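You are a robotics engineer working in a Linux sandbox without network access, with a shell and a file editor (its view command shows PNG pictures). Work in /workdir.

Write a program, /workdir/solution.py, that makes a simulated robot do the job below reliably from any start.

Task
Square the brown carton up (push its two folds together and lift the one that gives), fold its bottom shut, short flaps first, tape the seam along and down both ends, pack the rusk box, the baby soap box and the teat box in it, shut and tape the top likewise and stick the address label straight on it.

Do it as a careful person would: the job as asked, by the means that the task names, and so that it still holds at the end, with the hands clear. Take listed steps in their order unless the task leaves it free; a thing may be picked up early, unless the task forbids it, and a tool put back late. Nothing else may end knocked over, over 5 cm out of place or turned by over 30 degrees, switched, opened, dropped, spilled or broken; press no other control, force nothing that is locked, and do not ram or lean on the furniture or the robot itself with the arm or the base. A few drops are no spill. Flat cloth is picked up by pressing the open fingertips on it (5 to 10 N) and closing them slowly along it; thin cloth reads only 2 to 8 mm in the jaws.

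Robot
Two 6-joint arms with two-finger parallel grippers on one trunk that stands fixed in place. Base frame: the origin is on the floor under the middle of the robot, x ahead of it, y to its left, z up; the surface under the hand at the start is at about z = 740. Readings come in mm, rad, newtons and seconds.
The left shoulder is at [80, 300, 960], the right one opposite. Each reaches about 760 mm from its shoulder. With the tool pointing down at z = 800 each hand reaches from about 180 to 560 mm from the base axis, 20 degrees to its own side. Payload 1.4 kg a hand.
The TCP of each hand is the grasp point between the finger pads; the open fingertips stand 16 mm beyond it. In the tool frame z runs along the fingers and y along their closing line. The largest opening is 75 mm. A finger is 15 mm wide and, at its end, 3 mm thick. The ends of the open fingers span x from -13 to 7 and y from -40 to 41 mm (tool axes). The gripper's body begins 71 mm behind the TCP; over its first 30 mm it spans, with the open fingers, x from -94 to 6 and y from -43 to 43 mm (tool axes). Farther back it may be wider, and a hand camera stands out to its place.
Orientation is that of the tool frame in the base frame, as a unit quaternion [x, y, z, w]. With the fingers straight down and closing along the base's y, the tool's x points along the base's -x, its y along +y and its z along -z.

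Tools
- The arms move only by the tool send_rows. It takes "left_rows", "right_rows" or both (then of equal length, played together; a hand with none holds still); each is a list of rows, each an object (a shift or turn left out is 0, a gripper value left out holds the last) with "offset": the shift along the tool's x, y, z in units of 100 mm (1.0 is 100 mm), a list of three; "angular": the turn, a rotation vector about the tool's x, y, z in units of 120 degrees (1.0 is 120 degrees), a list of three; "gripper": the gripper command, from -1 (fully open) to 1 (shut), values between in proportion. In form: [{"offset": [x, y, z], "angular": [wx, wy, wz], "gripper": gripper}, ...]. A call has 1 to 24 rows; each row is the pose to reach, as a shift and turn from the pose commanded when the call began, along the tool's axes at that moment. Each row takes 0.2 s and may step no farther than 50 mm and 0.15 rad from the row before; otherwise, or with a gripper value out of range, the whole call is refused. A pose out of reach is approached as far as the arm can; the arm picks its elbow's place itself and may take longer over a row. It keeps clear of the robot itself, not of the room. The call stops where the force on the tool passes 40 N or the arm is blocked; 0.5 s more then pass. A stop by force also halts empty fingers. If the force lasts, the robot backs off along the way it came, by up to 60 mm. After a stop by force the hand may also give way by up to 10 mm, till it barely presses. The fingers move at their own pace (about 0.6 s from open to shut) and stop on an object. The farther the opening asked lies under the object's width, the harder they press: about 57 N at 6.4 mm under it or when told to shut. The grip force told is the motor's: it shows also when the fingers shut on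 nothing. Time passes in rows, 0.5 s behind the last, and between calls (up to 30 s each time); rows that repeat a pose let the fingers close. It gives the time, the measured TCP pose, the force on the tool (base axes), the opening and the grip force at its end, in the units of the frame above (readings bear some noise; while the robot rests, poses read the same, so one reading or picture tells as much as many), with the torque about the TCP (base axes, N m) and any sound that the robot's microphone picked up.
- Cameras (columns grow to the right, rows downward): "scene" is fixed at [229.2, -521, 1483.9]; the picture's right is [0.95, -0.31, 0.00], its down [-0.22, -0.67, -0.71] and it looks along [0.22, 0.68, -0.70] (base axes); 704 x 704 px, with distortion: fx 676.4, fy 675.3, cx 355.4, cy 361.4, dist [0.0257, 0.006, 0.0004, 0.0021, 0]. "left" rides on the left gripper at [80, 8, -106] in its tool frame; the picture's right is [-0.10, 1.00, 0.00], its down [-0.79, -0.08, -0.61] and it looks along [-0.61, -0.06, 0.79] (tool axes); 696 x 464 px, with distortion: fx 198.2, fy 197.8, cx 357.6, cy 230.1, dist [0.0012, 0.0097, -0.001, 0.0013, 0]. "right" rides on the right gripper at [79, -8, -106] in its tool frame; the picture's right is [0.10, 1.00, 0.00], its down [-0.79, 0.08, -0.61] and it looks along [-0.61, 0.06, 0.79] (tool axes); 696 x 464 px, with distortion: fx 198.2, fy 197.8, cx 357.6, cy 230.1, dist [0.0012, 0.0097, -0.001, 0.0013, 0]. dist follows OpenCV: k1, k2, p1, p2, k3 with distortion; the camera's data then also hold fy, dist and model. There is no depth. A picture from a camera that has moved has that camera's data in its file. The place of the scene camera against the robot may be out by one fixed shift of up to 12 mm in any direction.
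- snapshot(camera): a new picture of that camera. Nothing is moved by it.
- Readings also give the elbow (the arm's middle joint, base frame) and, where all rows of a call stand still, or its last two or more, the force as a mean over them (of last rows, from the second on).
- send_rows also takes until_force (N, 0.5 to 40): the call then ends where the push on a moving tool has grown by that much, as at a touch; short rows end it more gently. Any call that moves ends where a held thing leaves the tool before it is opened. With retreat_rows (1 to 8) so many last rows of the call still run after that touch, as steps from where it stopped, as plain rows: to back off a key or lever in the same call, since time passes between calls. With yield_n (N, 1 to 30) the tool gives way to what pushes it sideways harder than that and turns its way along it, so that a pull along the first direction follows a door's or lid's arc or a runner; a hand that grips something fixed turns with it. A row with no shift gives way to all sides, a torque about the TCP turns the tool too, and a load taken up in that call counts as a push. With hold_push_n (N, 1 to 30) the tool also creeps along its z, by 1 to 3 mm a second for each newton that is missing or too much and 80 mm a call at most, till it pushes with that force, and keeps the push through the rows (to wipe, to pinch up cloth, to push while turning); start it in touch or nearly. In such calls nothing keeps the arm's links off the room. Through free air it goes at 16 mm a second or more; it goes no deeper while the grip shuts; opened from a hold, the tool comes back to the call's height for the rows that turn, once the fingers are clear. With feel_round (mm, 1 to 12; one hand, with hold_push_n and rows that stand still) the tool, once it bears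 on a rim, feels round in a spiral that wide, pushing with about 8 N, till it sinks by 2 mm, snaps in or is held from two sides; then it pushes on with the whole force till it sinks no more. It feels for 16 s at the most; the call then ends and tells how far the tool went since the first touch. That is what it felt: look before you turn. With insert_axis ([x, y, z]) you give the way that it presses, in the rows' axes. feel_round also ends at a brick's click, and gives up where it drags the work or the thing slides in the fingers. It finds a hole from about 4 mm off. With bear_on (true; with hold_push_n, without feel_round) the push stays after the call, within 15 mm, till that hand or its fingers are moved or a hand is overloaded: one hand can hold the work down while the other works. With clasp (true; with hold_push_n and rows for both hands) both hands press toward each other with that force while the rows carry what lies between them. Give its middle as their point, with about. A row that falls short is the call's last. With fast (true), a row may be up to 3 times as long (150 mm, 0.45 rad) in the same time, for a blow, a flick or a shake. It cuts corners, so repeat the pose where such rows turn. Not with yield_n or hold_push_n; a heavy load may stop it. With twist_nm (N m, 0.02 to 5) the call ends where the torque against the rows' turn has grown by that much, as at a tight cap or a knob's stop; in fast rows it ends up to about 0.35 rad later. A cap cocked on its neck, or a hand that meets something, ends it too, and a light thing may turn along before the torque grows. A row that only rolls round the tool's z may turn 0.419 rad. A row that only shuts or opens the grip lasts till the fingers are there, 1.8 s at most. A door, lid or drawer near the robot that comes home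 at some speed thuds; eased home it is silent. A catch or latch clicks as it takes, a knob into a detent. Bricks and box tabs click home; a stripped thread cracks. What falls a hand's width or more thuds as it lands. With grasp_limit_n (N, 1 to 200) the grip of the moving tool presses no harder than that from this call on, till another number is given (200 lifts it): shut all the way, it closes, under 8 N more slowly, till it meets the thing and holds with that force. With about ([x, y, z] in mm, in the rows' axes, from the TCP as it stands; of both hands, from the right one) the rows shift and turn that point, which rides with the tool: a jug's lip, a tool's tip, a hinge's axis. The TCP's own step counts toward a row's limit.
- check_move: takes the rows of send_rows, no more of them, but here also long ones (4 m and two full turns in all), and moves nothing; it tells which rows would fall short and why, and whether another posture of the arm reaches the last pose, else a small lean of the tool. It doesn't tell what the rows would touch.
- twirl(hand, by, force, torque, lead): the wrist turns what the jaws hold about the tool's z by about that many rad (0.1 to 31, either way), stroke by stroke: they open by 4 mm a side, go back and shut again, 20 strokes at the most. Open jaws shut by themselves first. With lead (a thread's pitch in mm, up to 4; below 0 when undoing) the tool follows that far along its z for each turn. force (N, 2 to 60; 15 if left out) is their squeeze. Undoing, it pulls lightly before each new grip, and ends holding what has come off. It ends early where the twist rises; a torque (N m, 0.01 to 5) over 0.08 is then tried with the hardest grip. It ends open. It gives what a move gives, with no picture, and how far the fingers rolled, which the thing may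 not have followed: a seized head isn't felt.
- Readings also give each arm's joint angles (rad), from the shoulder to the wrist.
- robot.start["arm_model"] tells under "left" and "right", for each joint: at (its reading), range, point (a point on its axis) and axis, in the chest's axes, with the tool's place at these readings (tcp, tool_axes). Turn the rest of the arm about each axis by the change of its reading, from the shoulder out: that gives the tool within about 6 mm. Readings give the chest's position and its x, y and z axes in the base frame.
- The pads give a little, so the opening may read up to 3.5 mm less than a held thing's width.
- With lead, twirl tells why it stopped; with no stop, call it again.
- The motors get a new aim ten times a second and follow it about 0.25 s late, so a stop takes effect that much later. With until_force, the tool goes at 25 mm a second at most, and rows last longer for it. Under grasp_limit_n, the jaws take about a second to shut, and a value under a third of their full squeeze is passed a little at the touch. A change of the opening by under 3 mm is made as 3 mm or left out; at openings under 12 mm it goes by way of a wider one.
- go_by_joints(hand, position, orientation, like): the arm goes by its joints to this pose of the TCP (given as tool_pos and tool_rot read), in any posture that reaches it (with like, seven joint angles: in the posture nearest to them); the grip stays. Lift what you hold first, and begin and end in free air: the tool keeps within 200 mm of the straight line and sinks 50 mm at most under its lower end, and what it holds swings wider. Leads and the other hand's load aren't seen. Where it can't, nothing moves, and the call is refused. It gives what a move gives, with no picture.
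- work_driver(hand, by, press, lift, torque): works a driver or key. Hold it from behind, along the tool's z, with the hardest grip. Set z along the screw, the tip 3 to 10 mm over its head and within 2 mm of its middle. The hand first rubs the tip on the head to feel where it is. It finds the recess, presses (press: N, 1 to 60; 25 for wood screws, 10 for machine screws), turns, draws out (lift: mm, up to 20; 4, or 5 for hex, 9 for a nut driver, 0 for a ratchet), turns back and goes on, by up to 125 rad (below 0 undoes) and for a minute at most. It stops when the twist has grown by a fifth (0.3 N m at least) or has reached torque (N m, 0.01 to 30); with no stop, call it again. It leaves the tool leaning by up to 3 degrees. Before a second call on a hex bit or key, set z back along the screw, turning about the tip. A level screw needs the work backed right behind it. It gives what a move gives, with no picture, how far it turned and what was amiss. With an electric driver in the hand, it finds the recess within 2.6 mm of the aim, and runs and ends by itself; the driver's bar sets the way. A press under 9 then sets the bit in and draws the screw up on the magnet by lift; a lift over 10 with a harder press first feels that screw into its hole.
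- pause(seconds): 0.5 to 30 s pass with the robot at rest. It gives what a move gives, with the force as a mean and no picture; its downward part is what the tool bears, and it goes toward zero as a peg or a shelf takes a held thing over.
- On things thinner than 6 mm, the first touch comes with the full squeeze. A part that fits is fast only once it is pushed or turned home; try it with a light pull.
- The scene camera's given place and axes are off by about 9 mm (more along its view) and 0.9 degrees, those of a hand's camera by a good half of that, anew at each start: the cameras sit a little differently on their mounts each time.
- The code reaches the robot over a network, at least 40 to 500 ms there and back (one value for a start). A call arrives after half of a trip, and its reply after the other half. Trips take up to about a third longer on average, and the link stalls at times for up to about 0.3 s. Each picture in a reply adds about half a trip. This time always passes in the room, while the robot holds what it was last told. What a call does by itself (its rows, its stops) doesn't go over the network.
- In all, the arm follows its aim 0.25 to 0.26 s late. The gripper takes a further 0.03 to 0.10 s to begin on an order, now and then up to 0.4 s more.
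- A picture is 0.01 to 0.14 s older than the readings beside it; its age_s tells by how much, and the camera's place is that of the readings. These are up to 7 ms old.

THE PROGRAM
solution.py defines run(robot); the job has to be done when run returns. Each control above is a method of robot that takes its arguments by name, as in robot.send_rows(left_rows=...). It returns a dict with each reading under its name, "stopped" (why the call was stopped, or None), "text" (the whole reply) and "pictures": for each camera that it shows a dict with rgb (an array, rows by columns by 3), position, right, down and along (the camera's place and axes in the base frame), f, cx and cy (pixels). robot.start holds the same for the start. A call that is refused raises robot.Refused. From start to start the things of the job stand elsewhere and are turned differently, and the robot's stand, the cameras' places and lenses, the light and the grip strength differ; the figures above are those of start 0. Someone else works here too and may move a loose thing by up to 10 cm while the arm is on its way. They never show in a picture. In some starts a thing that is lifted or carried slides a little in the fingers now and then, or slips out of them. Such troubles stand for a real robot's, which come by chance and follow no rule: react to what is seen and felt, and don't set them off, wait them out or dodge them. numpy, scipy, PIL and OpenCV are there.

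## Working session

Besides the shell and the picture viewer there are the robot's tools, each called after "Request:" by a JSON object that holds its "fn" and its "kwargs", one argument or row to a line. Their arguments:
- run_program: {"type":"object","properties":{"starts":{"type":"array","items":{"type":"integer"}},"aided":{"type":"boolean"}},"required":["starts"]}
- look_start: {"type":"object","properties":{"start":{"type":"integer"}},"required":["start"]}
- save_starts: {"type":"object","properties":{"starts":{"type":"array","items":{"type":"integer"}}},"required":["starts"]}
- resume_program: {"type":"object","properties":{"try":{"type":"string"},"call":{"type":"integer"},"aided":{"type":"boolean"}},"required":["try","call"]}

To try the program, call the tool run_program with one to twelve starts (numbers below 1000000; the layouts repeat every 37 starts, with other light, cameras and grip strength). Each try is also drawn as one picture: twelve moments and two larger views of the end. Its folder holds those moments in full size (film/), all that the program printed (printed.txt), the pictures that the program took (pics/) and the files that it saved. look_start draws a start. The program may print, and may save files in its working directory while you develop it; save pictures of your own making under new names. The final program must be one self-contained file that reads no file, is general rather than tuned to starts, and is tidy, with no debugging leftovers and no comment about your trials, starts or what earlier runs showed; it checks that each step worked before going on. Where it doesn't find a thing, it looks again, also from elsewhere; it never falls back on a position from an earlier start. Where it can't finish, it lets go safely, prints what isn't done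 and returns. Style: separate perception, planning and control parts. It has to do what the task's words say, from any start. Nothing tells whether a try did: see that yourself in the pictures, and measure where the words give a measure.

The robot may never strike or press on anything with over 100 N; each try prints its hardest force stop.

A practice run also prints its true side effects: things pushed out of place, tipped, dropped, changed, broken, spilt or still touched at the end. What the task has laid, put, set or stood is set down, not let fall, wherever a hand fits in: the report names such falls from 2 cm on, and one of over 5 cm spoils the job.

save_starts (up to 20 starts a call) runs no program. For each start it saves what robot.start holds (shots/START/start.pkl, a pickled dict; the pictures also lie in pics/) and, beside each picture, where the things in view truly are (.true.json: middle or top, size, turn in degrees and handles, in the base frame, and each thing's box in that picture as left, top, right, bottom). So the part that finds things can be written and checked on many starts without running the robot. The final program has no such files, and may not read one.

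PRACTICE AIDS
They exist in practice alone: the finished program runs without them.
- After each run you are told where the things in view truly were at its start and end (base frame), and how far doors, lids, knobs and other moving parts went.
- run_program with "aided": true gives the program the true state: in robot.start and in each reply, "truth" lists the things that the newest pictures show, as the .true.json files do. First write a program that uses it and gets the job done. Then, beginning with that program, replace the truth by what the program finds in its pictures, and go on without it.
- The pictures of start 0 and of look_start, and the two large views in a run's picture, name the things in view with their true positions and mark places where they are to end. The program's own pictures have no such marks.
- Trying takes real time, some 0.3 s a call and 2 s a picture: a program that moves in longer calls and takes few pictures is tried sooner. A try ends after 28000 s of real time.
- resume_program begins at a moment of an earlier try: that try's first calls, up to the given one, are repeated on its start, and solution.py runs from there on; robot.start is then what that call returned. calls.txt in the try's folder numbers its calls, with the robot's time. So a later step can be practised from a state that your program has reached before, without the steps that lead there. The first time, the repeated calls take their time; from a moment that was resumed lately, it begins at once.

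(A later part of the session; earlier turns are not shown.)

```bash
cd /workdir && cat src/e_vision.py
```

```text
# -------------------------------------------------------------- perception

class View:
    """A hand camera's picture of a target point, with the balls that cover the robot as it then stood."""

    def __init__(self, picture, hand, reading, balls, target):
        self.rgb, self.hand, self.reading, self.balls, self.target = picture["rgb"], hand, reading, balls, target
        self.tone = cv2.GaussianBlur(np.log(self.rgb.astype(np.float32) + 20), (0, 0), 0.7)
        self.given = self.camera = pose(picture["position"], frame(picture["along"], picture["right"]))
        self.focal, self.middle = (picture["f"], picture.get("fy", picture["f"])), (picture["cx"], picture["cy"])
        self.distortion = picture.get("dist", np.zeros(5))

    def nudged(self, change):
        other = copy.copy(self)
        other.camera = nudged(self.camera, change)
        return other

    def pixels(self, points):
        x, y, depth = np.moveaxis(app(inv(self.camera), points), -1, 0)
        x, y = np.clip([x, y] / np.maximum(depth, 0.001), -3, 3)
        k1, k2, p1, p2, k3 = self.distortion
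        r = x * x + y * y
        radial = 1 + r * (k1 + r * (k2 + r * k3))
        bent = [x * radial + 2 * p1 * x * y + p2 * (r + 2 * x * x), y * radial + p1 * (r + 2 * y * y) + 2 * p2 * x * y]
        return np.stack(bent, -1) * self.focal + self.middle

    def shows(self, points, blocks):
        """Which points are in the picture and behind neither the robot nor these blocks."""
        pixels = self.pixels(points)
        seen = ((pixels > 6) & (pixels < np.subtract(self.rgb.shape[1::-1], 7))).all(1)
        seen[seen] = in_sight(self.camera[:3, 3], points[seen], blocks, self.balls)
        return seen

    def sample(self, image, pixels):
        return cv2.remap(image, pixels.astype(np.float32), None, cv2.INTER_LINEAR, borderMode=cv2.BORDER_REPLICATE)

    def edge_profiles(self, ends, reach):
        """For pieces of line (pixels): their normals, and how clear an edge runs along each at each sideways offset."""
        normals = unit(ends[:, 1] - ends[:, 0]) @ [[0, 1], [-1, 0]]
        spots = np.linspace(ends[:, 0], ends[:, 1], 15, axis=1)[:, 1::2]
        pixels = spots[:, :, None] + normals[:, None, None] * np.arange(-reach - 1, reach + 1.1, 0.5)[:, None]
        tones = self.sample(self.tone, pixels.reshape(len(ends), -1, 2)).reshape(*pixels.shape[:3], 3).mean(1)
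        steps = tones[:, 4:] - tones[:, :-4]
        steps = np.hypot(steps.mean(-1), 2 * steps.std(-1))
        peaks = steps >= cv2.dilate(steps, np.ones((1, 5)))
        return normals, peaks * steps ** 2 / (steps ** 2 + (0.02 + cv2.blur(steps, (25, 1))) ** 2)


def in_sight(eye, points, blocks, balls):
    centres, radii = balls[0][0] - eye, balls[1]
    along = unit(points - eye) @ centres.T
    nearest = np.clip(along, 0, np.linalg.norm(points - eye, axis=1)[:, None])
    seen = ((centres ** 2).sum(1) + nearest * (nearest - 2 * along) > radii ** 2).all(1)
    for T, half in blocks:
        start, rays = app(inv(T), eye), (points - eye) @ T[:3, :3] + 1e-9
        inner = np.maximum(half - 0.6, 0.01) * np.sign(rays)
        seen &= np.maximum(((-inner - start) / rays).max(1), 0) >= np.minimum(((inner - start) / rays).min(1), 1)
    return seen


CUBE = np.array([(x, y, z) for x in (-1, 1) for y in (-1, 1) for z in (-1, 1)])
CUBE_EDGES = np.array([(a, b) for a in CUBE for b in CUBE if (a <= b).all() and (b - a).sum() == 2])


def edges_of(blocks):
    """The blocks' edges as pairs of ends, but for the very short ones."""
    return np.concatenate([app(T, CUBE_EDGES[(CUBE_EDGES[:, 1] - CUBE_EDGES[:, 0]) @ half > 5] * half) for T, half in blocks])


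def pieces_of(lines, counts):
    """Cuts lines into so many pieces each."""
    index = np.arange(counts.sum()) - np.repeat(counts.cumsum() - counts, counts)
    parts = (index[:, None] + (0, 1)) / np.repeat(counts, counts)[:, None]
    a, b = np.repeat(lines, counts, axis=0).transpose(1, 0, 2)
    return a[:, None] + (b - a)[:, None] * parts[..., None]


def fit_round(view, shape, screens, root, state, scatter):
    """One search for the state that lays a shape's lines on the picture's edges.

    root @ state gives the shape's numbers and, last, the camera's six; a priori the state is standard normal.
    The search starts from states strewn by 'scatter'.  It tells the best, its information matrix and its quality.
    """
    def projected(s):
        return view.nudged(root[-6:] @ s).pixels(pieces_of(shape(root[:-6] @ s)[0], counts))

    lines, blocks = shape(root[:-6] @ state)
    counts = 1 + (np.linalg.norm(lines[:, 1] - lines[:, 0], axis=1) / 16).astype(int)
    ends = projected(state)
    lengths = np.linalg.norm(ends[:, 1] - ends[:, 0], axis=1)
    used = view.nudged(root[-6:] @ state).shows(pieces_of(lines, counts).mean(1), blocks + screens) & (lengths > 1)
    if used.sum() < 8:
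        return state, np.eye(len(state)), 0.0
    shifts = np.stack([(projected(state + step) - ends)[used].mean(1) * 100 for step in np.eye(len(state)) / 100], -1)
    reach = int(8 + min(2.5 * scatter * np.median(np.linalg.norm(shifts, axis=-1)), 50))
    normals, edges = view.edge_profiles(ends[used], reach)
    slopes, worth = (shifts * normals[..., None]).sum(1), np.minimum(lengths[used] / 8, 1)
    rows, grid = np.arange(len(edges)), np.arange(-reach, reach + 0.1, 0.5)
    moves = np.random.default_rng(0).normal(size=(6 * reach - 47, len(state))) * scatter
    moves[0] = 0
    for width in np.geomspace(1 + reach / 10, 1, 10):
        kernel = np.exp(-((grid[:, None] - grid) / width) ** 2 / 2)
        mass = edges @ kernel + 1e-9
        at = np.clip(np.rint(2 * (moves @ slopes.T + reach)), 0, len(grid) - 1).astype(int)
        weights = (mass / (mass + 0.3))[rows, at] * worth / width ** 2 / 2
        information = (slopes.T * weights[:, None]) @ slopes + np.eye(len(state))
        pulls = (weights * (edges * grid @ kernel / mass)[rows, at]) @ slopes - state
        moves = np.linalg.solve(information, pulls[..., None])[..., 0]
    beyond_chance = mass - cv2.blur(mass, (25, 1))
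    support = beyond_chance[rows, at] @ worth - ((state + moves) ** 2).sum(1) / 6
    best = support.argmax()
    return state + moves[best], information[best], support[best] / (worth.sum() + 2)


def fit(view, shape, screens, doubt):
    """The numbers that lay a shape (a function of them, giving lines and blocks) on the picture, their covariance and quality."""
    values, vectors = np.linalg.eigh(doubt)
    root = (vectors * np.sqrt(np.abs(values)))[:, values > 1e-6]
    state = np.zeros(root.shape[1])
    for scatter in (1, 0.3, 0, 0):
        state, information, quality = fit_round(view, shape, screens, root, state, scatter)
    return root @ state, root @ np.linalg.solve(information, root.T), quality


def grain(image):
    """How clear an edge there is at each pixel, split by its direction into two signed parts."""
    dy, dx = np.gradient(np.atleast_3d(image), axis=(0, 1))
    power = (dx * dx + dy * dy).sum(-1)
    scale = power + cv2.blur(power, (11, 11)) + 0.0003
    return [cv2.GaussianBlur(part.sum(-1) / scale, (0, 0), 1) for part in (dx * dx - dy * dy, 2 * dx * dy)]


def tinted(tone, tint, brightness):
    hue, saturation, value = cv2.split(cv2.cvtColor(np.exp(tone) - 19, cv2.COLOR_RGB2HSV))
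    (mid_hue, hue_range), (pale, strong), dim = tint
    return (abs(wrap(hue - mid_hue)) < hue_range) & (pale <= saturation) & (saturation < strong) & (value > dim * brightness)


def likely_places(view, top, outline, tint, screens, span, turns, cell=3.0):
    """Shifts and turns of a level outline, last known at the pose top, that lay it on edges and on its own colour.

    A thing without a tint is as brown as the table, so for it the edges between browns count most.
    """
    def response(layer, pattern):
        return cv2.filter2D(layer.astype(np.float32), -1, pattern / np.maximum(pattern, 0).sum())[rim:-rim, rim:-rim]

    rim = int(np.linalg.norm(np.vstack(outline), axis=1).max() / cell) + 10
    ticks = np.arange(-span - rim * cell, span + rim * cell, cell)
    shifts = np.stack(np.meshgrid(ticks, ticks, 0.0), -1)[:, :, 0] + (view.target - top[:3, 3]) * (1, 1, 0)
    ground = top[:3, 3] + shifts
    seen = view.shows(ground.reshape(-1, 3), screens).reshape(ground.shape[:2])
    tone = view.sample(view.tone, view.pixels(ground))
    coloured = seen & tinted(tone, tint or BROWN, np.percentile(view.rgb.max(-1), 70))
    weight = 1 if tint else 0.25 + (cv2.blur(coloured.astype(np.float32), (11, 11)) > 0.75)
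    layers = [part * seen * weight for part in grain(tone)]
    scores = []
    for turn in turns:
        mask = np.zeros((2 * rim + 1,) * 2, np.float32)
        for polygon in outline:
            corners = rim + (polygon @ (rot(Z, turn) @ top[:3, :3]).T)[:, :2] / cell
            cv2.fillPoly(mask, [np.rint(16 * corners).astype(np.int32)], 1, shift=4)
        mask = cv2.GaussianBlur(mask, (0, 0), 0.8)
        edges = sum(cv2.filter2D(layer.astype(np.float32), -1, pattern) for layer, pattern in zip(layers, grain(mask)))
        if tint:
            colour = np.maximum(response(coloured, mask - cv2.GaussianBlur(mask, (0, 0), 6)) - 0.15, 0) * (response(seen, mask) > 0.75)
        else:
            colour = response(coloured, mask) > 0.5
        scores.append(edges[rim:-rim, rim:-rim] * colour)
    scores = np.array(scores)
    peaks = np.argwhere((scores == maximum_filter(scores, (3, 9, 9))) & (scores > max(0.4 * scores.max(), 0)))
    best = sorted(peaks, key=lambda at: -scores[tuple(at)])
    return [np.r_[shifts[rim + row, rim + column], 0, 0, turns[i]] for i, row, column in best]


GUN_HANDLE, GUN_HUB = (-86.5, -17.5, 1), (37.5, 10, 24.7)
GUN_BLUE = [rectangle(GUN_HANDLE, 131, 26), circle(GUN_HUB, 37)]
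GUN_RINGS = np.concatenate([np.stack([ring, np.roll(ring, 1, 0)], 1) for ring in (circle(GUN_HUB, 37), circle(GUN_HUB, 54))])


def rigid_shape(name, T):
    """A function that gives, for a change of a thing's pose, its lines and the blocks of its own that may hide them."""
    def shape(change):
        blocks = [(nudged(T, change) @ at, half) for at, half in parts]
        return np.concatenate([edges_of(blocks), app(nudged(T, change), rings)]), blocks

    parts, rings = [block(np.eye(4), SIZES[name])], np.zeros((0, 2, 3))
    if name == "gun":
        parts, rings = [block(pose(GUN_HANDLE), (129, 21.3, 26))], GUN_RINGS
    if name == "label":
        parts.append(block(pose((30.5, 0, -38.5)), (104, 117, 73)))
    return shape


def carton_shape(carton):
    """The same for the carton, without the hinges of flaps that stand straight and the seams of those that are shut."""
    def shape(change):
        blocks = carton.nudged(change).panels()
        return edges_of(blocks)[plain], blocks

    ends = app(inv(carton.pose), edges_of(carton.panels()))
    inner = (abs(ends.mean(1)[:, :2]) < (HALF_LENGTH - 8, HALF_WIDTH - 2.5)).all(1)
    plain = np.ones(len(ends), bool)
    for end, straight in (1, max(carton.flaps.values()) < 25), (-1, carton.other_end_open):
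        plain &= ~((abs(ends[..., 2] - end * HALF_HEIGHT) < 6).all(1) & (straight | inner))
    return shape


TINTS = {"label": ((0, 181), (0, 0.3), 0.5),            # hue and its range, saturation from and to, least brightness
         "stuck label": ((0, 181), (0, 0.25), 0.5),
         "rusk box": ((30, 12), (0.63, 1), 0.9),
         "baby soap box": ((350, 22), (0.15, 0.5), 0.9),
         "teat box": ((176, 25), (0.22, 1), 0.3),
         "gun": ((216, 16), (0.3, 1), 0.3)}
BROWN = ((29, 14), (0.28, 0.75), 0)
ORANGE = (1, 0, -1)
CAMERA_PLACE, LINE_OF_SIGHT = np.array([80, 0, -106]), rot(Y, -14) @ Z
CAMERA_NOISE = np.array([1.6, 1.6, 1.6, 0.3, 0.3, 0.3])
GOOD_FIT = {"carton": 0.18, "gun": 0.28, "label": 0.33, "stuck label": 0.33, **dict.fromkeys(GOODS, 0.25)}
MOST_TURN = {"gun": 180, **dict.fromkeys(GOODS, 90)}
LEAP_COST = 0.05        # how much better a fit has to be where a thing is not expected
# How far a thing may lie from where it is sought: shift and turn, then a carton's skew and flaps.
LOOSE = (9, 9, 0, 0, 0, 4)
LYING = (9, 9, 2, 0, 0, 4, 7, 1, 1, 0, 1)
OPEN = (*LOOSE, 5, 3, 3, 3, 3)
AJAR = (5, 5, 0, 0, 0, 2.5, 2, 0, 0, 8, 8)
SHUT = (*LOOSE, 1.5)


class Eyes:
    """Finds things with the hand cameras.  One Kalman filter holds the doubt about them and about both arms."""

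    def __init__(self, arms):
        self.arms, self.room = arms, arms.room
        sizes = {LEFT: 15, RIGHT: 15, "carton": 11, **dict.fromkeys(TINTS, 6)}
        self.slots = dict(zip(sizes, np.split(np.arange(sum(sizes.values())), np.cumsum([*sizes.values()]))))
        self.doubt = np.zeros((sum(sizes.values()),) * 2)
        for hand in HANDS:
            self.distrust(hand, Calibration.SPREAD)

    def distrust(self, name, spread):
        slot = self.slots[name]
        self.doubt[slot], self.doubt[:, slot] = 0, 0
        self.doubt[slot[:len(spread)], slot[:len(spread)]] = np.square(spread)

    def view(self, hand, target):
        arms = self.arms
        picture, parts = arms.picture(hand), []
        for h in HANDS:
            balls = hand_balls(arms.opening[h])
            balls[:, 3] = np.maximum(balls[:, 3], 5 - 0.11 * balls[:, 2])
            parts.append(arm_balls(h, joints(h, arms.read[h]), balls[balls[:, 0] < 8] if h == hand else balls))
        return View(picture, hand, arms.reading[hand], [np.hstack(part) for part in zip(*parts)], target)

    def register(self, view):
        """Places a picture's camera by the newest calibration."""
        view.camera = self.arms.calibration[view.hand].camera(view.reading, view.given)

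    def pose_of(self, name):
        return self.room.carton.pose if name == "carton" else self.room.things[name][0]

    def shape(self, name):
        return carton_shape(self.room.carton) if name == "carton" else rigid_shape(name, self.pose_of(name))

    def extent(self, name):
        """Points spread over a thing."""
        points = self.shape(name)(np.zeros(11))[0].reshape(-1, 3)
        return points[np.unique(np.rint(points / 30), axis=0, return_index=True)[1]]

    def screens(self, name):
        """The blocks that may hide a thing."""
        others = [other for other in (*GOODS, "gun", "feeder", "stand") if other != {"label": "feeder"}.get(name, name)]
        carton = self.room.carton.panels() if self.room.carton and name != "carton" else []
        return carton + [self.room.things[other] for other in others if other in self.room.things]

    def places(self, view, name, span, turn):
        """Changes that take a thing to where the picture seems to show it."""
        if name == "gun":
            top, outline = raised(self.pose_of(name), 18), GUN_BLUE
        else:
            corners = self.shape(name)(np.zeros(11))[0].reshape(-1, 3)
            corners = corners[corners[:, 2] > corners[:, 2].max() - 12]
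            middle, size, yaw = cv2.minAreaRect(corners[:, :2].astype(np.float32))
            top, outline = pose((*middle, np.percentile(corners[:, 2], 75)), rot(Z, yaw)), [rectangle(0, *size)]
        turns = np.arange(-turn, turn + 1, 5 if name == "carton" or turn < 10 else 10)
        leaps = likely_places(view, top, outline, TINTS.get(name), self.screens(name), span, turns)
        if name == "carton" and self.room.carton.skew > 80:
            others = np.array([self.pose_of(other)[:3, 3] for other in TINTS if other in self.room.things])
            return [leap for leap in leaps if Obstacles({name: block(nudged(top, leap), (*size, 200))})(others).min() > 0][:9]
        return leaps[:5]

    def match(self, view, name, span, turn):
        """Fits a thing to a picture, searching so far round its target; tells the quality, the changes and the doubt left."""
        calibration, slot, shape = self.arms.calibration[view.hand], self.slots[name], self.shape(name)
        self.register(view)
        effect = np.zeros((len(slot) + 6, len(self.doubt)))
        effect[:-6, slot] = np.eye(len(slot))
        effect[-6:, self.slots[view.hand]] = np.transpose([
            10 * change_from(view.camera, calibration.nudged(step).camera(view.reading, view.given)) for step in np.eye(15) / 10])
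        prior = effect @ self.doubt @ effect.T + np.diag(np.r_[np.zeros(len(slot)), CAMERA_NOISE ** 2])
        leaps = [np.pad(leap, (0, len(slot) - 6)) for leap in [np.zeros(6)] + (self.places(view, name, span, turn) if span else [])]
        fits = [(*fit(view, lambda change: shape(leap + change), self.screens(name), prior), leap) for leap in leaps]
        change, posterior, quality, leap = max(fits, key=lambda found: found[2] - LEAP_COST * found[3].any())
        sight_note(self, view, name, fits)
        gain = self.doubt @ effect.T @ np.linalg.pinv(prior, 1e-9, hermitian=True)
        changes = gain @ change
        changes[slot] += leap
        return quality - LEAP_COST * leap.any(), changes, self.doubt - gain @ (prior - posterior) @ gain.T

    def sight(self, views, name, span=0, turn=0):
        """Searches pictures for a thing, so far round their targets, and learns from the best fit; tells if it was seen."""
        quality, changes, doubt = max((self.match(view, name, span, turn) for view in views), key=lambda found: found[0])
        if quality < GOOD_FIT[name]:
            return False
        self.doubt = doubt
        for other, slot in self.slots.items():
            if other in HANDS:
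                self.arms.recalibrate(other, self.arms.calibration[other].nudged(changes[slot]))
            elif other == "carton" and self.room.carton:
                vars(self.room.carton).update(vars(self.room.carton.nudged(changes[slot])))
            elif other in self.room.things:
                self.room.place(other, nudged(self.pose_of(other), changes[slot]))
        return True

    def viewpoints(self, hand, points, name, normal):
        """Free and reachable poses from which the hand's camera sees these points well, good and near ones first."""
        def worth(T):
            x, y, z = (app(inv(T), points) - CAMERA_PLACE).T
            eye = app(T, CAMERA_PLACE)
            free = (x < 0.12 * z) & (-x < 0.55 * z + np.minimum(abs(y), 0.5 * z)) & (abs(y) < 1.1 * z)
            return (free * in_sight(eye, points, screens, clearance.other_arm) * (unit(eye - points) @ normal)).mean()

        arms, middle = self.arms, points.mean(0)
        clearance, screens = arms.clearance(hand), self.screens(name)
        least = 190 + 0.7 * np.linalg.norm(points - middle, axis=1).max()
        turns = [aimed(tilt, yaw, roll) for tilt in (6, 20, 34, 48) for yaw in range(-150, 181, 30) for roll in range(-160, 161, 40)]
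        poses = [put(middle, R, CAMERA_PLACE + LINE_OF_SIGHT * distance) for R in turns for distance in (least, least + 80)]
        poses = [(worth(T), T) for T in poses if is_easy(hand, T) and (clearance(joints(hand, T)) > clearance.wanted).all()]
        enough = max([0.2] + [0.85 * value for value, _ in poses])
        poses = [(stride(hand, T, arms.aim[hand]) / 4000 - value, T) for value, T in poses if value > enough]
        return [T for _, T in sorted(poses, key=lambda rated: rated[0])]

    def views(self, hand, points, name, count, here=False, normal=Z):
        """Pictures of these points: the first from near by, each further one from as different a posture as there is."""
        used, middle = [], middle_of(points)
        if here:
            yield self.view(hand, middle)
        poses = self.viewpoints(hand, points, name, normal)
        for _ in poses[:count]:
            used.append(max(poses, key=lambda T: min([stride(hand, T, U) for U in used], default=0)))
            try:
                self.arms.travel(hand, used[-1], jaws=0)
            except Trouble:
                if hand in self.arms.held:
                    raise
            yield self.view(hand, middle)

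    def find(self, name, hand, spread=LOOSE, here=False):
        """Looks round a thing's last place, from several sides till a picture bears out where it is; tells its pose."""
        for view in self.views(hand, self.extent(name), name, 5, here):
            before = self.pose_of(name)
            self.distrust(name, spread)
            seen = self.sight([view], name, 140, MOST_TURN.get(name, 30))
            self.distrust(name, ())
            if seen and near(before, self.pose_of(name), 22, 0.2):
                return self.pose_of(name)
        raise Trouble(f"the {name} is not to be seen")

    def is_in_place(self, name, hand, spread=LOOSE):
        """Tells from one picture, taken where the hand is, whether a thing is still where it was found."""
        self.distrust(name, spread)
        quality, changes, _ = self.match(self.view(hand, middle_of(self.extent(name))), name, 120, 5)
        self.distrust(name, ())
        place_note(self, name, hand, quality, changes[self.slots[name]])
        return DRY or quality > GOOD_FIT[name] and np.linalg.norm(changes[self.slots[name]][:2]) < 10

    def gun_hub(self):
        """The pixels that the blue hub of the held tape gun fills in the right hand's camera."""
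        hub = app(self.arms.read[RIGHT] @ inv(self.arms.held[RIGHT].grip), GUN_HUB)
        view = self.view(RIGHT, hub)
        patches = cv2.connectedComponents((view.tone @ ORANGE < 0.05).astype(np.uint8))[1]
        column, row = view.pixels(hub).astype(int)
        return patches == patches[row, column]

    def sees_tape(self, hand, line, normal):
        """Tells whether the carton is more orange all along a line of its own than beside it."""
        C = self.room.carton.pose
        points = app(C, np.linspace(*line, 12)[:, None] + np.outer((-5, 5, -50, 50), Y) + normal)
        for view in self.views(hand, points.reshape(-1, 3), None, 3, normal=C[:3, :3] @ unit(normal + Z)):
            self.register(view)
            orange = view.sample(view.tone, view.pixels(points)) @ ORANGE
            covered = orange[:, :2].min(1) > np.median(orange[:, 2:]) + 0.1
            tape_note(self, view, orange, covered)
            if DRY or (covered & view.shows(points[:, 0], self.screens(None))).mean() > 0.9:
                return True
        return False

    def discover(self, views, name):
        """Searches pictures for a thing whose place is not yet known; the flat carton lies along the table, as the label does."""
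        if name == "carton" and "label" not in self.room.things:
            return False
        self.room.lay_out(name, pose(TABLE * Z - 500 * X, self.pose_of("label")[:3, :3] if name == "carton" else np.eye(3)))
        self.distrust(name, LOOSE)
        if not self.sight(views, name, 230, {**MOST_TURN, "label": 60, "carton": 25}[name]):
            self.room.take_out(name)
            return False
        for view in views:
            self.sight([view], name)
        return True

    def survey(self):
        """Finds all things, and calibrates each arm by looking at them from several postures."""
        missing = THINGS
        for hand in HANDS[::-1]:
            self.arms.park(hand)
        for count in (1, 3):
            views = []
            for hand, out, aside in ((LEFT, 450, 260), (LEFT, 450, 0), (RIGHT, 400, -130), (RIGHT, 380, -430), (RIGHT, 100, -540)):
                self.arms.park(OTHER[hand])
                views += self.views(hand, np.vstack([circle((out, aside, TABLE), radius) for radius in (100, 200)]), None, count)
            missing = [name for name in missing if not self.discover(views, name)]
            if not missing:
                break
        else:
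            raise Trouble("not found: " + ", ".join(missing))
        self.room.furnish()
        for hand in HANDS[::-1]:
            self.arms.park(OTHER[hand])
            for target, count in ("carton", 3), ("label" if hand == LEFT else "gun", 2):
                for view in self.views(hand, self.extent(target), target, count):
                    for name in THINGS:
                        self.sight([view], name)
        for name in THINGS:
            self.distrust(name, ())
```

```bash
cd /workdir && cat src/c_room.py src/d_control.py
```

```text
# -------------------------------------------- room model and path planning

TABLE = 740.0
HALF_LENGTH, HALF_WIDTH, HALF_HEIGHT, CARD, FLAP = 110.0, 75.0, 50.5, 3.5, 76.0
SIDES = {"near short": -X, "far short": X, "near long": -Y, "far long": Y}
CARTON_PARTS = ("carton", *SIDES)
GOODS = {"rusk box": (125, 55, 40), "baby soap box": (85, 55, 32), "teat box": (90, 48, 40)}
THINGS = (*GOODS, "label", "gun", "carton")
SIZES = {**GOODS, "gun": (307, 125, 58), "label": (114, 76, 0.2), "stuck label": (114, 76, 0.2)}
FEEDER = (118, 120, 75)


def load_balls(name, grip):
    """A carried thing as rows of x, y, z and radius in the tool frame; grip is the hand's pose in the thing's frame."""
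    if name == "label":
        balls = [(6, 0, -27, 45), (32, 0, -42, 40)]
    elif name == "gun":
        balls = [(x, -17, 0, 17) for x in np.linspace(-137, -20, 6)] + [(141.5, -50.5, z, 12) for z in (-14, 0, 14)]
        outline = [*circle((38, 11, 0), 52)[::2, :2], (38, 11), (130, -25), (90, -40)]
        balls += [(x, y, z, 0) for x, y in outline for z in (-27, 27)] + [(-40, -25, -27, 0), (-40, 15, -27, 0)]
    else:
        balls = np.array([(x, y, -1, 0) for x in (-1, 0, 1) for y in (-1, 1)]) * (*GOODS[name], 0) / 2
    return np.array([(*app(inv(grip), ball[:3]), ball[3]) for ball in balls])


def block(T, size):
    return T, np.asarray(size, float) / 2


# The fixed parts of the workplace, in the frame of the label as it waits on its feeder.
FITTINGS = {"instructions": block(pose((194, -295, 57), rot(Y, 28)), (4, 500, 300)),
            "worktop": block(pose((-640, 590, 0)), (640, 600, 180)),
            "corner shelf": block(pose((100, 600, 225)), (360, 420, 50)),
            "shelves": block(pose((100, 0, 900)), (360, 1800, 600))}
TABLE_EDGE = -320


def flap_frame(C, side, deg, end=1):
    """A flap's frame: x along its hinge, y to its free edge, z out of its outer face."""
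    n = SIDES[side]
    half, inset = (HALF_LENGTH, CARD) if n[0] else (HALF_WIDTH, 0)
    y, z = end * Z * cosd(deg) - n * sind(deg), n * cosd(deg) + end * Z * sind(deg)
    return C @ pose(n * (half + CARD / 2) + Z * end * (HALF_HEIGHT - inset), frame(z, np.cross(y, z)))


def lying_pose(F, deg):
    """The carton on its front wall, opened by deg; F lies under that wall's middle, with x toward the top."""
    return F @ pose((0, -HALF_WIDTH * cosd(deg), CARD + HALF_WIDTH * sind(deg)), frame(-X, -Y))


def shadow(T):
    """The level frame on the table under a pose."""
    return pose((*T[:2, 3], TABLE), rot(Z, heading(T[:3, 0])))


class Carton:
    """The erected carton: x along its length, z out of the end that is being worked on."""

    def __init__(self, T, other_end_open, skew=0.0):
        self.pose = T
        self.skew = skew        # how far the short walls are turned clockwise from square
        self.flaps = dict.fromkeys(SIDES, 0.0)
        self.other_end_open, self.taped = other_end_open, False

    def squared_about(self, side):
        """The pose of a square carton that shares this wall."""
        wall, turn = SIDES[side] * (HALF_LENGTH, HALF_WIDTH, 0), rot(Z, -self.skew)
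        return self.pose @ (pose(wall, turn) @ pose(-wall) if "short" in side else pose(turn @ wall - wall))

    def nudged(self, change):
        """A copy with changes to its pose (six numbers), its skew and its four flaps."""
        other = Carton(nudged(self.pose, change), self.other_end_open, self.skew + change[6])
        other.flaps = {side: deg + more for (side, deg), more in zip(self.flaps.items(), change[7:])}
        return other

    def panels(self):
        """Each wall and each flap as a thin block."""
        panels = []
        for side, n in SIDES.items():
            C = self.squared_about(side)
            distance, half = (HALF_LENGTH, HALF_WIDTH) if n[0] else (HALF_WIDTH, HALF_LENGTH)
            panels.append(block(C @ pose(n * (distance + CARD / 2), frame(n, Z)), (2 * HALF_HEIGHT, 2 * half, CARD)))
            for F in flap_frame(C, side, self.flaps[side]), flap_frame(C, side, 0 if self.other_end_open else 90, -1):
                panels.append(block(F @ pose(Y * FLAP / 2), (2 * half - 8 * abs(n[0]), FLAP, CARD)))
        return panels

    def blocks(self):
        below = FLAP if self.other_end_open else CARD
        half = HALF_LENGTH + HALF_WIDTH * abs(sind(self.skew)) + CARD, HALF_WIDTH * cosd(self.skew) + CARD, HALF_HEIGHT
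        parts = {"carton": block(self.pose @ pose(-Z * below / 2), 2 * np.array(half) + Z * below)}
        for side, deg in self.flaps.items():
            width = 2 * (HALF_WIDTH if SIDES[side][0] else HALF_LENGTH)
            parts[side] = block(flap_frame(self.squared_about(side), side, deg) @ pose(Y * FLAP / 2), (width, FLAP, CARD))
        return parts


class Room:
    """What stands in the arms' way, as blocks (pose, half size) by name."""

    def __init__(self):
        self.things = {"table": block(pose((500, 0, TABLE - 50)), (2000, 2000, 100)),
                       "stand": block(pose((45, 0, 820)), (246, 866, 80)),
                       "mast": block(pose((-62, 0, 1200)), (80, 80, 700))}
        self.carton = None

    def place(self, name, T):
        self.things[name] = block(T, SIZES[name])
        if name == "label":
            self.things["feeder"] = block(T @ pose((26, 0, -38)), FEEDER)

    def furnish(self):
        self.things.update({part: (self.things["label"][0] @ at, half) for part, (at, half) in FITTINGS.items()})

    def lay_out(self, name, F):
        """Notes a thing as it lies before the work, at the frame F on the table."""
        if name == "carton":
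            self.carton = Carton(lying_pose(F, 2), True, 88)
        else:
            self.place(name, raised(F, FEEDER[2] if name == "label" else SIZES[name][2] / 2))

    def take_out(self, name):
        if name == "carton":
            self.carton = None
        for part in (name, "feeder") if name == "label" else (name,):
            self.things.pop(part, None)

    def blocks(self, but=()):
        blocks = {**self.things, **(self.carton.blocks() if self.carton else {})}
        return {name: b for name, b in blocks.items() if name not in but}


class Obstacles:
    """Tells for points how far they are from each of some blocks."""

    def __init__(self, blocks):
        frames = np.array([inv(T) for T, _ in blocks.values()], np.float32)
        self.axes = frames[:, :3, :3].reshape(-1, 3).T
        self.origins = frames[:, :3, 3].ravel()
        self.halves = np.array([half for _, half in blocks.values()], np.float32).ravel()

    def __call__(self, points):
        beyond = np.abs(points.astype(np.float32) @ self.axes + self.origins) - self.halves
        a, b, c = beyond[:, 0::3], beyond[:, 1::3], beyond[:, 2::3]
        inside = np.minimum(np.maximum(np.maximum(a, b), c), 0)
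        return np.sqrt(np.maximum(a, 0) ** 2 + np.maximum(b, 0) ** 2 + np.maximum(c, 0) ** 2) + inside


class Clearance:
    """Distances of one arm, with what it holds, from each block and from the other arm."""

    def __init__(self, hand, tool_balls, blocks, other_arm):
        self.hand, self.tool_balls, self.obstacles, self.other_arm = hand, tool_balls, Obstacles(blocks), other_arm
        self.names = [*blocks, "other arm"]
        self.wanted = np.array([22] * len(blocks) + [40])       # the distances to keep in free air

    def __call__(self, q):
        centres, radii = arm_balls(self.hand, q, self.tool_balls)
        flat = centres.reshape(-1, 3)
        to_arm = (cdist(flat, self.other_arm[0][0]) - self.other_arm[1]).min(1) - 10
        return (np.c_[self.obstacles(flat), to_arm].reshape(len(centres), len(radii), -1) - radii[:, None]).min(1)


def margin(hand, poses, blocks, load=(), opening=20):
    """The least room (mm) that these poses of a hand leave to the blocks and to the joints' limits."""
    centres, radii = arm_balls(hand, [joints(hand, T) for T in poses], np.array([*hand_balls(opening), *load]))
    room = Obstacles(blocks)(centres.reshape(-1, 3)).min(1).reshape(len(poses), -1) - radii
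    return min(room.min(), 120 * min(leeway(hand, T) for T in poses))


LATTICE = np.mgrid[-1:1:9j, -1:1:9j, -1:1:7j].reshape(3, -1).T


def distance(one, blocks):
    """How far one block is from the nearest of the others."""
    return Obstacles(blocks)(app(one[0], LATTICE * one[1])).min()


JOINT_WEIGHT = np.array([450, 450, 380, 240, 180, 110.0])       # mm of motion per rad
RANDOM = np.random.default_rng(0)


def stride(hand, A, B):
    return np.linalg.norm((joints(hand, A) - joints(hand, B)) * JOINT_WEIGHT)


def plan_path(clearance, start, goal, tries=500):
    """Joint waypoints from start to goal that keep the wanted distance from everything, less near the ends."""
    ends = np.array([start, goal])
    at_ends = clearance(ends) - 1.5

    def length(a, b):
        return np.linalg.norm((a - b) * JOINT_WEIGHT, axis=-1)

    def free(a, b):
        line = np.linspace(a, b, int(length(a, b) / 18) + 2)
        need = np.minimum(clearance.wanted, (at_ends[:, None] + 0.12 * length(line, ends[:, None])[..., None]).min(0))
        return all((clearance(line[i::4]) >= need[i::4]).all() for i in range(min(4, len(line))))

    if free(start, goal):
        return [start, goal]
    trees = [[[start]], [[goal]]]
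    for i in range(tries):
        grown, met = trees[i % 2], trees[1 - i % 2]
        aim = start + (goal - start) * RANDOM.random() + RANDOM.normal(size=6) * (60 + i / 2) / JOINT_WEIGHT
        aim = np.clip(aim, np.minimum(ends.min(0), EASY_LOW - 0.1), np.maximum(ends.max(0), EASY_HIGH + 0.1))
        branch = min(grown, key=lambda path: length(path[-1], aim))
        step = branch[-1] + (aim - branch[-1]) * min(1, RANDOM.uniform(40, 200) / length(branch[-1], aim))
        if not free(branch[-1], step):
            continue
        grown.append(branch + [step])
        nearest = min(met, key=lambda path: length(path[-1], step))
        if free(step, nearest[-1]):
            path = grown[-1] + nearest[::-1]
            return shortened(path[::-1] if i % 2 else path, free)
    raise Trouble(f"no free way for the {clearance.hand} arm")


def shortened(path, free):
    kept, i = [path[0]], 0
    while i < len(path) - 1:
        i = next(j for j in range(len(path) - 1, i, -1) if j == i + 1 or free(path[i], path[j]))
        kept.append(path[i])
    return kept
# ----------------------------------------------------------------- control

PARKED = {LEFT: pose((330, 330, 960), down(0)), RIGHT: pose((380, -380, 930), down(0))}
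MOST_WIND_UP = np.array([7, 7, 5, 2.8, 2.8, 1.0]) / JOINT_STIFFNESS


class Arms:
    """Moves both arms by poses in the base frame and keeps their readings."""

    def __init__(self, robot, room):
        self.robot, self.room = robot, room
        self.calibration = {hand: Calibration(hand) for hand in HANDS}
        self.reading, self.read, self.angles, self.opening, self.heard = {}, {}, {}, {}, []
        self.adrift = set()
        self.absorb(robot.start)
        self.command, self.aim = dict(self.reading), dict(self.read)
        self.bias = {hand: np.zeros(6) for hand in HANDS}
        self.held = {}

    def absorb(self, reply):
        for hand in HANDS:
            if hand + "_tool_pos" in reply:
                self.reading[hand] = pose(reply[hand + "_tool_pos"], Rotation.from_quat(reply[hand + "_tool_rot"]).as_matrix())
                self.read[hand] = self.calibration[hand].true(self.reading[hand])
                self.angles[hand], self.opening[hand] = reply[hand + "_joint angles"], reply[hand + "_width"]
        self.heard += [line for line in reply.get("text", "").split("\n") if line.startswith("heard")]
        return reply

    def call(self, control, **arguments):
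        try:
            return self.absorb(getattr(self.robot, control)(**arguments))
        except self.robot.Refused as refusal:
            raise Trouble(refusal) from None

    def recalibrate(self, hand, calibration):
        self.calibration[hand] = calibration
        self.read[hand], self.aim[hand] = calibration.true(self.reading[hand]), calibration.true(self.command[hand])

    def rows(self, hand, path, opening):
        rows = []
        for T in path:
            step = inv(self.command[hand]) @ T
            rows.append({"offset": (step[:3, 3] / 100).tolist(), "angular": (rotvec(step[:3, :3]) / np.radians(120)).tolist()})
            if opening is not None and hand not in self.held:
                rows[-1]["gripper"] = float(np.clip(1 - opening / 37.5, -1, 1))
        return rows

    def play(self, paths, jaws=None, **options):
        """Sends each hand through its poses, one row each, going on after a row that falls only slightly short."""
        commands = {hand: [self.calibration[hand].command(T) for T in path] for hand, path in paths.items()}
        done, count = 0, max(map(len, paths.values()))
        while done < count:
            rows = {hand + "_rows": self.rows(hand, path[done:done + 24], (jaws or {}).get(hand)) for hand, path in commands.items()}
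            reply = self.call("send_rows", **rows, **options)
            short = re.search(r"\w+ hand out of reach.*?row (\d+).*?short by ([\d.]+) mm and ([\d.]+) rad", reply["text"])
            stopped = reply["stopped"] or short and (float(short[2]) > 3 or float(short[3]) > 0.06) and short[0]
            done = min(done + (int(short[1]) if short else 24), count)
            for hand in paths:
                self.command[hand] = self.reading[hand] if stopped else commands[hand][done - 1]
                self.aim[hand] = self.read[hand] if stopped else paths[hand][done - 1]
            if stopped or short:
                self.adrift |= set(paths)
            if stopped:
                raise Trouble(stopped)

    def regain(self, hand):
        """After a stop the commanded pose is known only roughly; an absolute move in free air makes it exact again."""
        if hand in self.adrift:
            T = self.command[hand]
            with suppress(Trouble):
                self.call("go_by_joints", hand=hand, position=T[:3, 3].tolist(), like=list(self.angles[hand]),
                          orientation=Rotation.from_matrix(T[:3, :3]).as_quat().tolist())
                self.adrift.remove(hand)
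            log('regain', hand, hand in self.adrift, change_from(T, self.reading[hand]).round(1))

    def lines(self, goals, step=25, turn=0.12, jaws=None, **options):
        """Straight moves of one hand or both through their lists of poses."""
        goals = {hand: [self.aim[hand]] + (way if isinstance(way, list) else [way]) for hand, way in goals.items()}
        paths = {hand: [] for hand in goals}
        for i in range(1, max(map(len, goals.values()))):
            legs = {hand: (way[min(i, len(way)) - 1], way[min(i, len(way) - 1)]) for hand, way in goals.items()}
            count = 1 + int(max(max(np.divide(gap(*leg), (step, turn))) for leg in legs.values()))
            for hand, leg in legs.items():
                paths[hand] += [between(*leg, (k + 1) / count) for k in range(count)]
        self.play(paths, jaws, **options)

    def line(self, hand, way, jaws=None, **options):
        self.lines({hand: way}, jaws={hand: jaws}, **options)

    def grip(self, hand, opening, **options):
        self.play({hand: [self.aim[hand]]}, {hand: opening}, **options)

    def take_up(self, hand, name, grip):
        """Notes that a thing now goes with a hand; grip is the hand's pose in the thing's frame."""
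        width = min(self.opening[hand], SIZES[name][1])
        self.held[hand] = SimpleNamespace(name=name, grip=grip, origin=self.room.things.pop(name)[0], width=width)

    def load(self, hand):
        return load_balls(self.held[hand].name, self.held[hand].grip) if hand in self.held else ()

    def clearance(self, hand, opening=0):
        other = OTHER[hand]
        balls = {h: np.array([*hand_balls(max(self.opening[h], opening * (h == hand))), *self.load(h)]) for h in HANDS}
        return Clearance(hand, balls[hand], self.room.blocks(), arm_balls(other, joints(other, self.read[other]), balls[other]))

    def travel(self, hand, T, jaws=None, step=40, turn=0.14):
        """Takes a hand to a pose through free air, round whatever is in the way."""
        if leeway(hand, T) < 0:
            raise Trouble(f"out of the {hand} arm's reach")
        self.regain(hand)
        if near(self.aim[hand], T, 1, 0.01):
            return
        way = plan_path(self.clearance(hand, jaws or 0), joints(hand, self.aim[hand]), joints(hand, T))
        path = []
        for a, b in zip(way, way[1:]):
            probe = tool_pose(hand, np.linspace(a, b, 11))
            count = 1 + int(10 * max(max(np.divide(gap(A, B), (step, turn))) for A, B in zip(probe, probe[1:])))
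            path += [*tool_pose(hand, np.linspace(a, b, count + 1)), tool_pose(hand, b)][1:]
        self.bias[hand] = np.zeros(6)
        self.play({hand: path[:-1]}, {hand: jaws})
        self.regain(hand)

    def park(self, hand):
        self.travel(hand, PARKED[hand], jaws=0)

    def withdraw(self, hand):
        """Takes a hand out of touch, along its fingers or upward, whichever leaves it more room."""
        def room(end):
            return sum(min(margin(hand, [between(T, end, f)], self.room.blocks(), self.load(hand)), 20) for f in (0.3, 0.6, 1))

        T = self.read[hand]
        best = max((T, backed(T, 45), raised(T, 45), raised(backed(T, 30), 30)), key=room)
        self.line(hand, [T, T, best], jaws=max(self.opening[hand] + 12, 20), step=8)

    def leaning(self, hand, T, loads=()):
        """The aim that puts the soft arm at T while it exerts the loads."""
        q = joints(hand, T)
        if leeway(hand, T) < -0.1:
            raise Trouble(f"out of the {hand} arm's reach")
        return tool_pose(hand, q + np.clip(wind_up(hand, q, loads) + self.bias[hand], -MOST_WIND_UP, MOST_WIND_UP))

    def servo(self, hand, T, loads=(), along=None, within=4.0, tries=2, step=6, turn=0.06):
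        """Moves to T under the expected loads and makes up for what the joints give way; tells the miss."""
        for _ in range(tries):
            self.lines({hand: self.leaning(hand, T, loads), **(along or {})}, step, turn)
            error = joints(hand, T) - joints(hand, self.read[hand])
            self.bias[hand] = np.clip(self.bias[hand] + 0.7 * error, -MOST_WIND_UP, MOST_WIND_UP)
            miss = np.linalg.norm(tip_of(T) - tip_of(self.read[hand]))
            if miss < within:
                break
        return miss

    def settle(self, hand, T):
        """Moves to T in free air and makes up for the height that the joints' friction leaves it off."""
        self.line(hand, T, step=5)
        for _ in range(3):
            miss = T[2, 3] - self.read[hand][2, 3]
            if abs(miss) > 0.7:
                self.line(hand, raised(self.aim[hand], miss))

    def feel_down(self, hand, T):
        """Presses lightly on what is thought to lie under the tool at T; tells how much higher it is."""
        for depth in (5, 10, 15):
            self.line(hand, raised(T, -depth), step=5)
            found = tip_of(self.read[hand])[2] - tip_of(T)[2]
            if found + depth > 3.5:
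                break
        return found

    def lift(self, hand, height):
        self.line(hand, eased(hand, raised(self.aim[hand], height)), step=15)

    def lower(self, hand, T):
        """Goes down to T, but no farther than till what the hand holds bears on something."""
        start = self.aim[hand]
        depth = start[2, 3] - T[2, 3]
        for height in [h for h in (40, 32, 24, 16, 8) if h < depth - 4] + [0]:
            self.line(hand, between(T, start, height / depth), step=10)
            if self.read[hand][2, 3] > self.aim[hand][2, 3] + 5:
                break
        log('lowered', height, round(self.read[hand][2, 3] - self.aim[hand][2, 3], 1))

    def picture(self, camera):
        return self.call("snapshot", camera=camera)["pictures"][camera]
```

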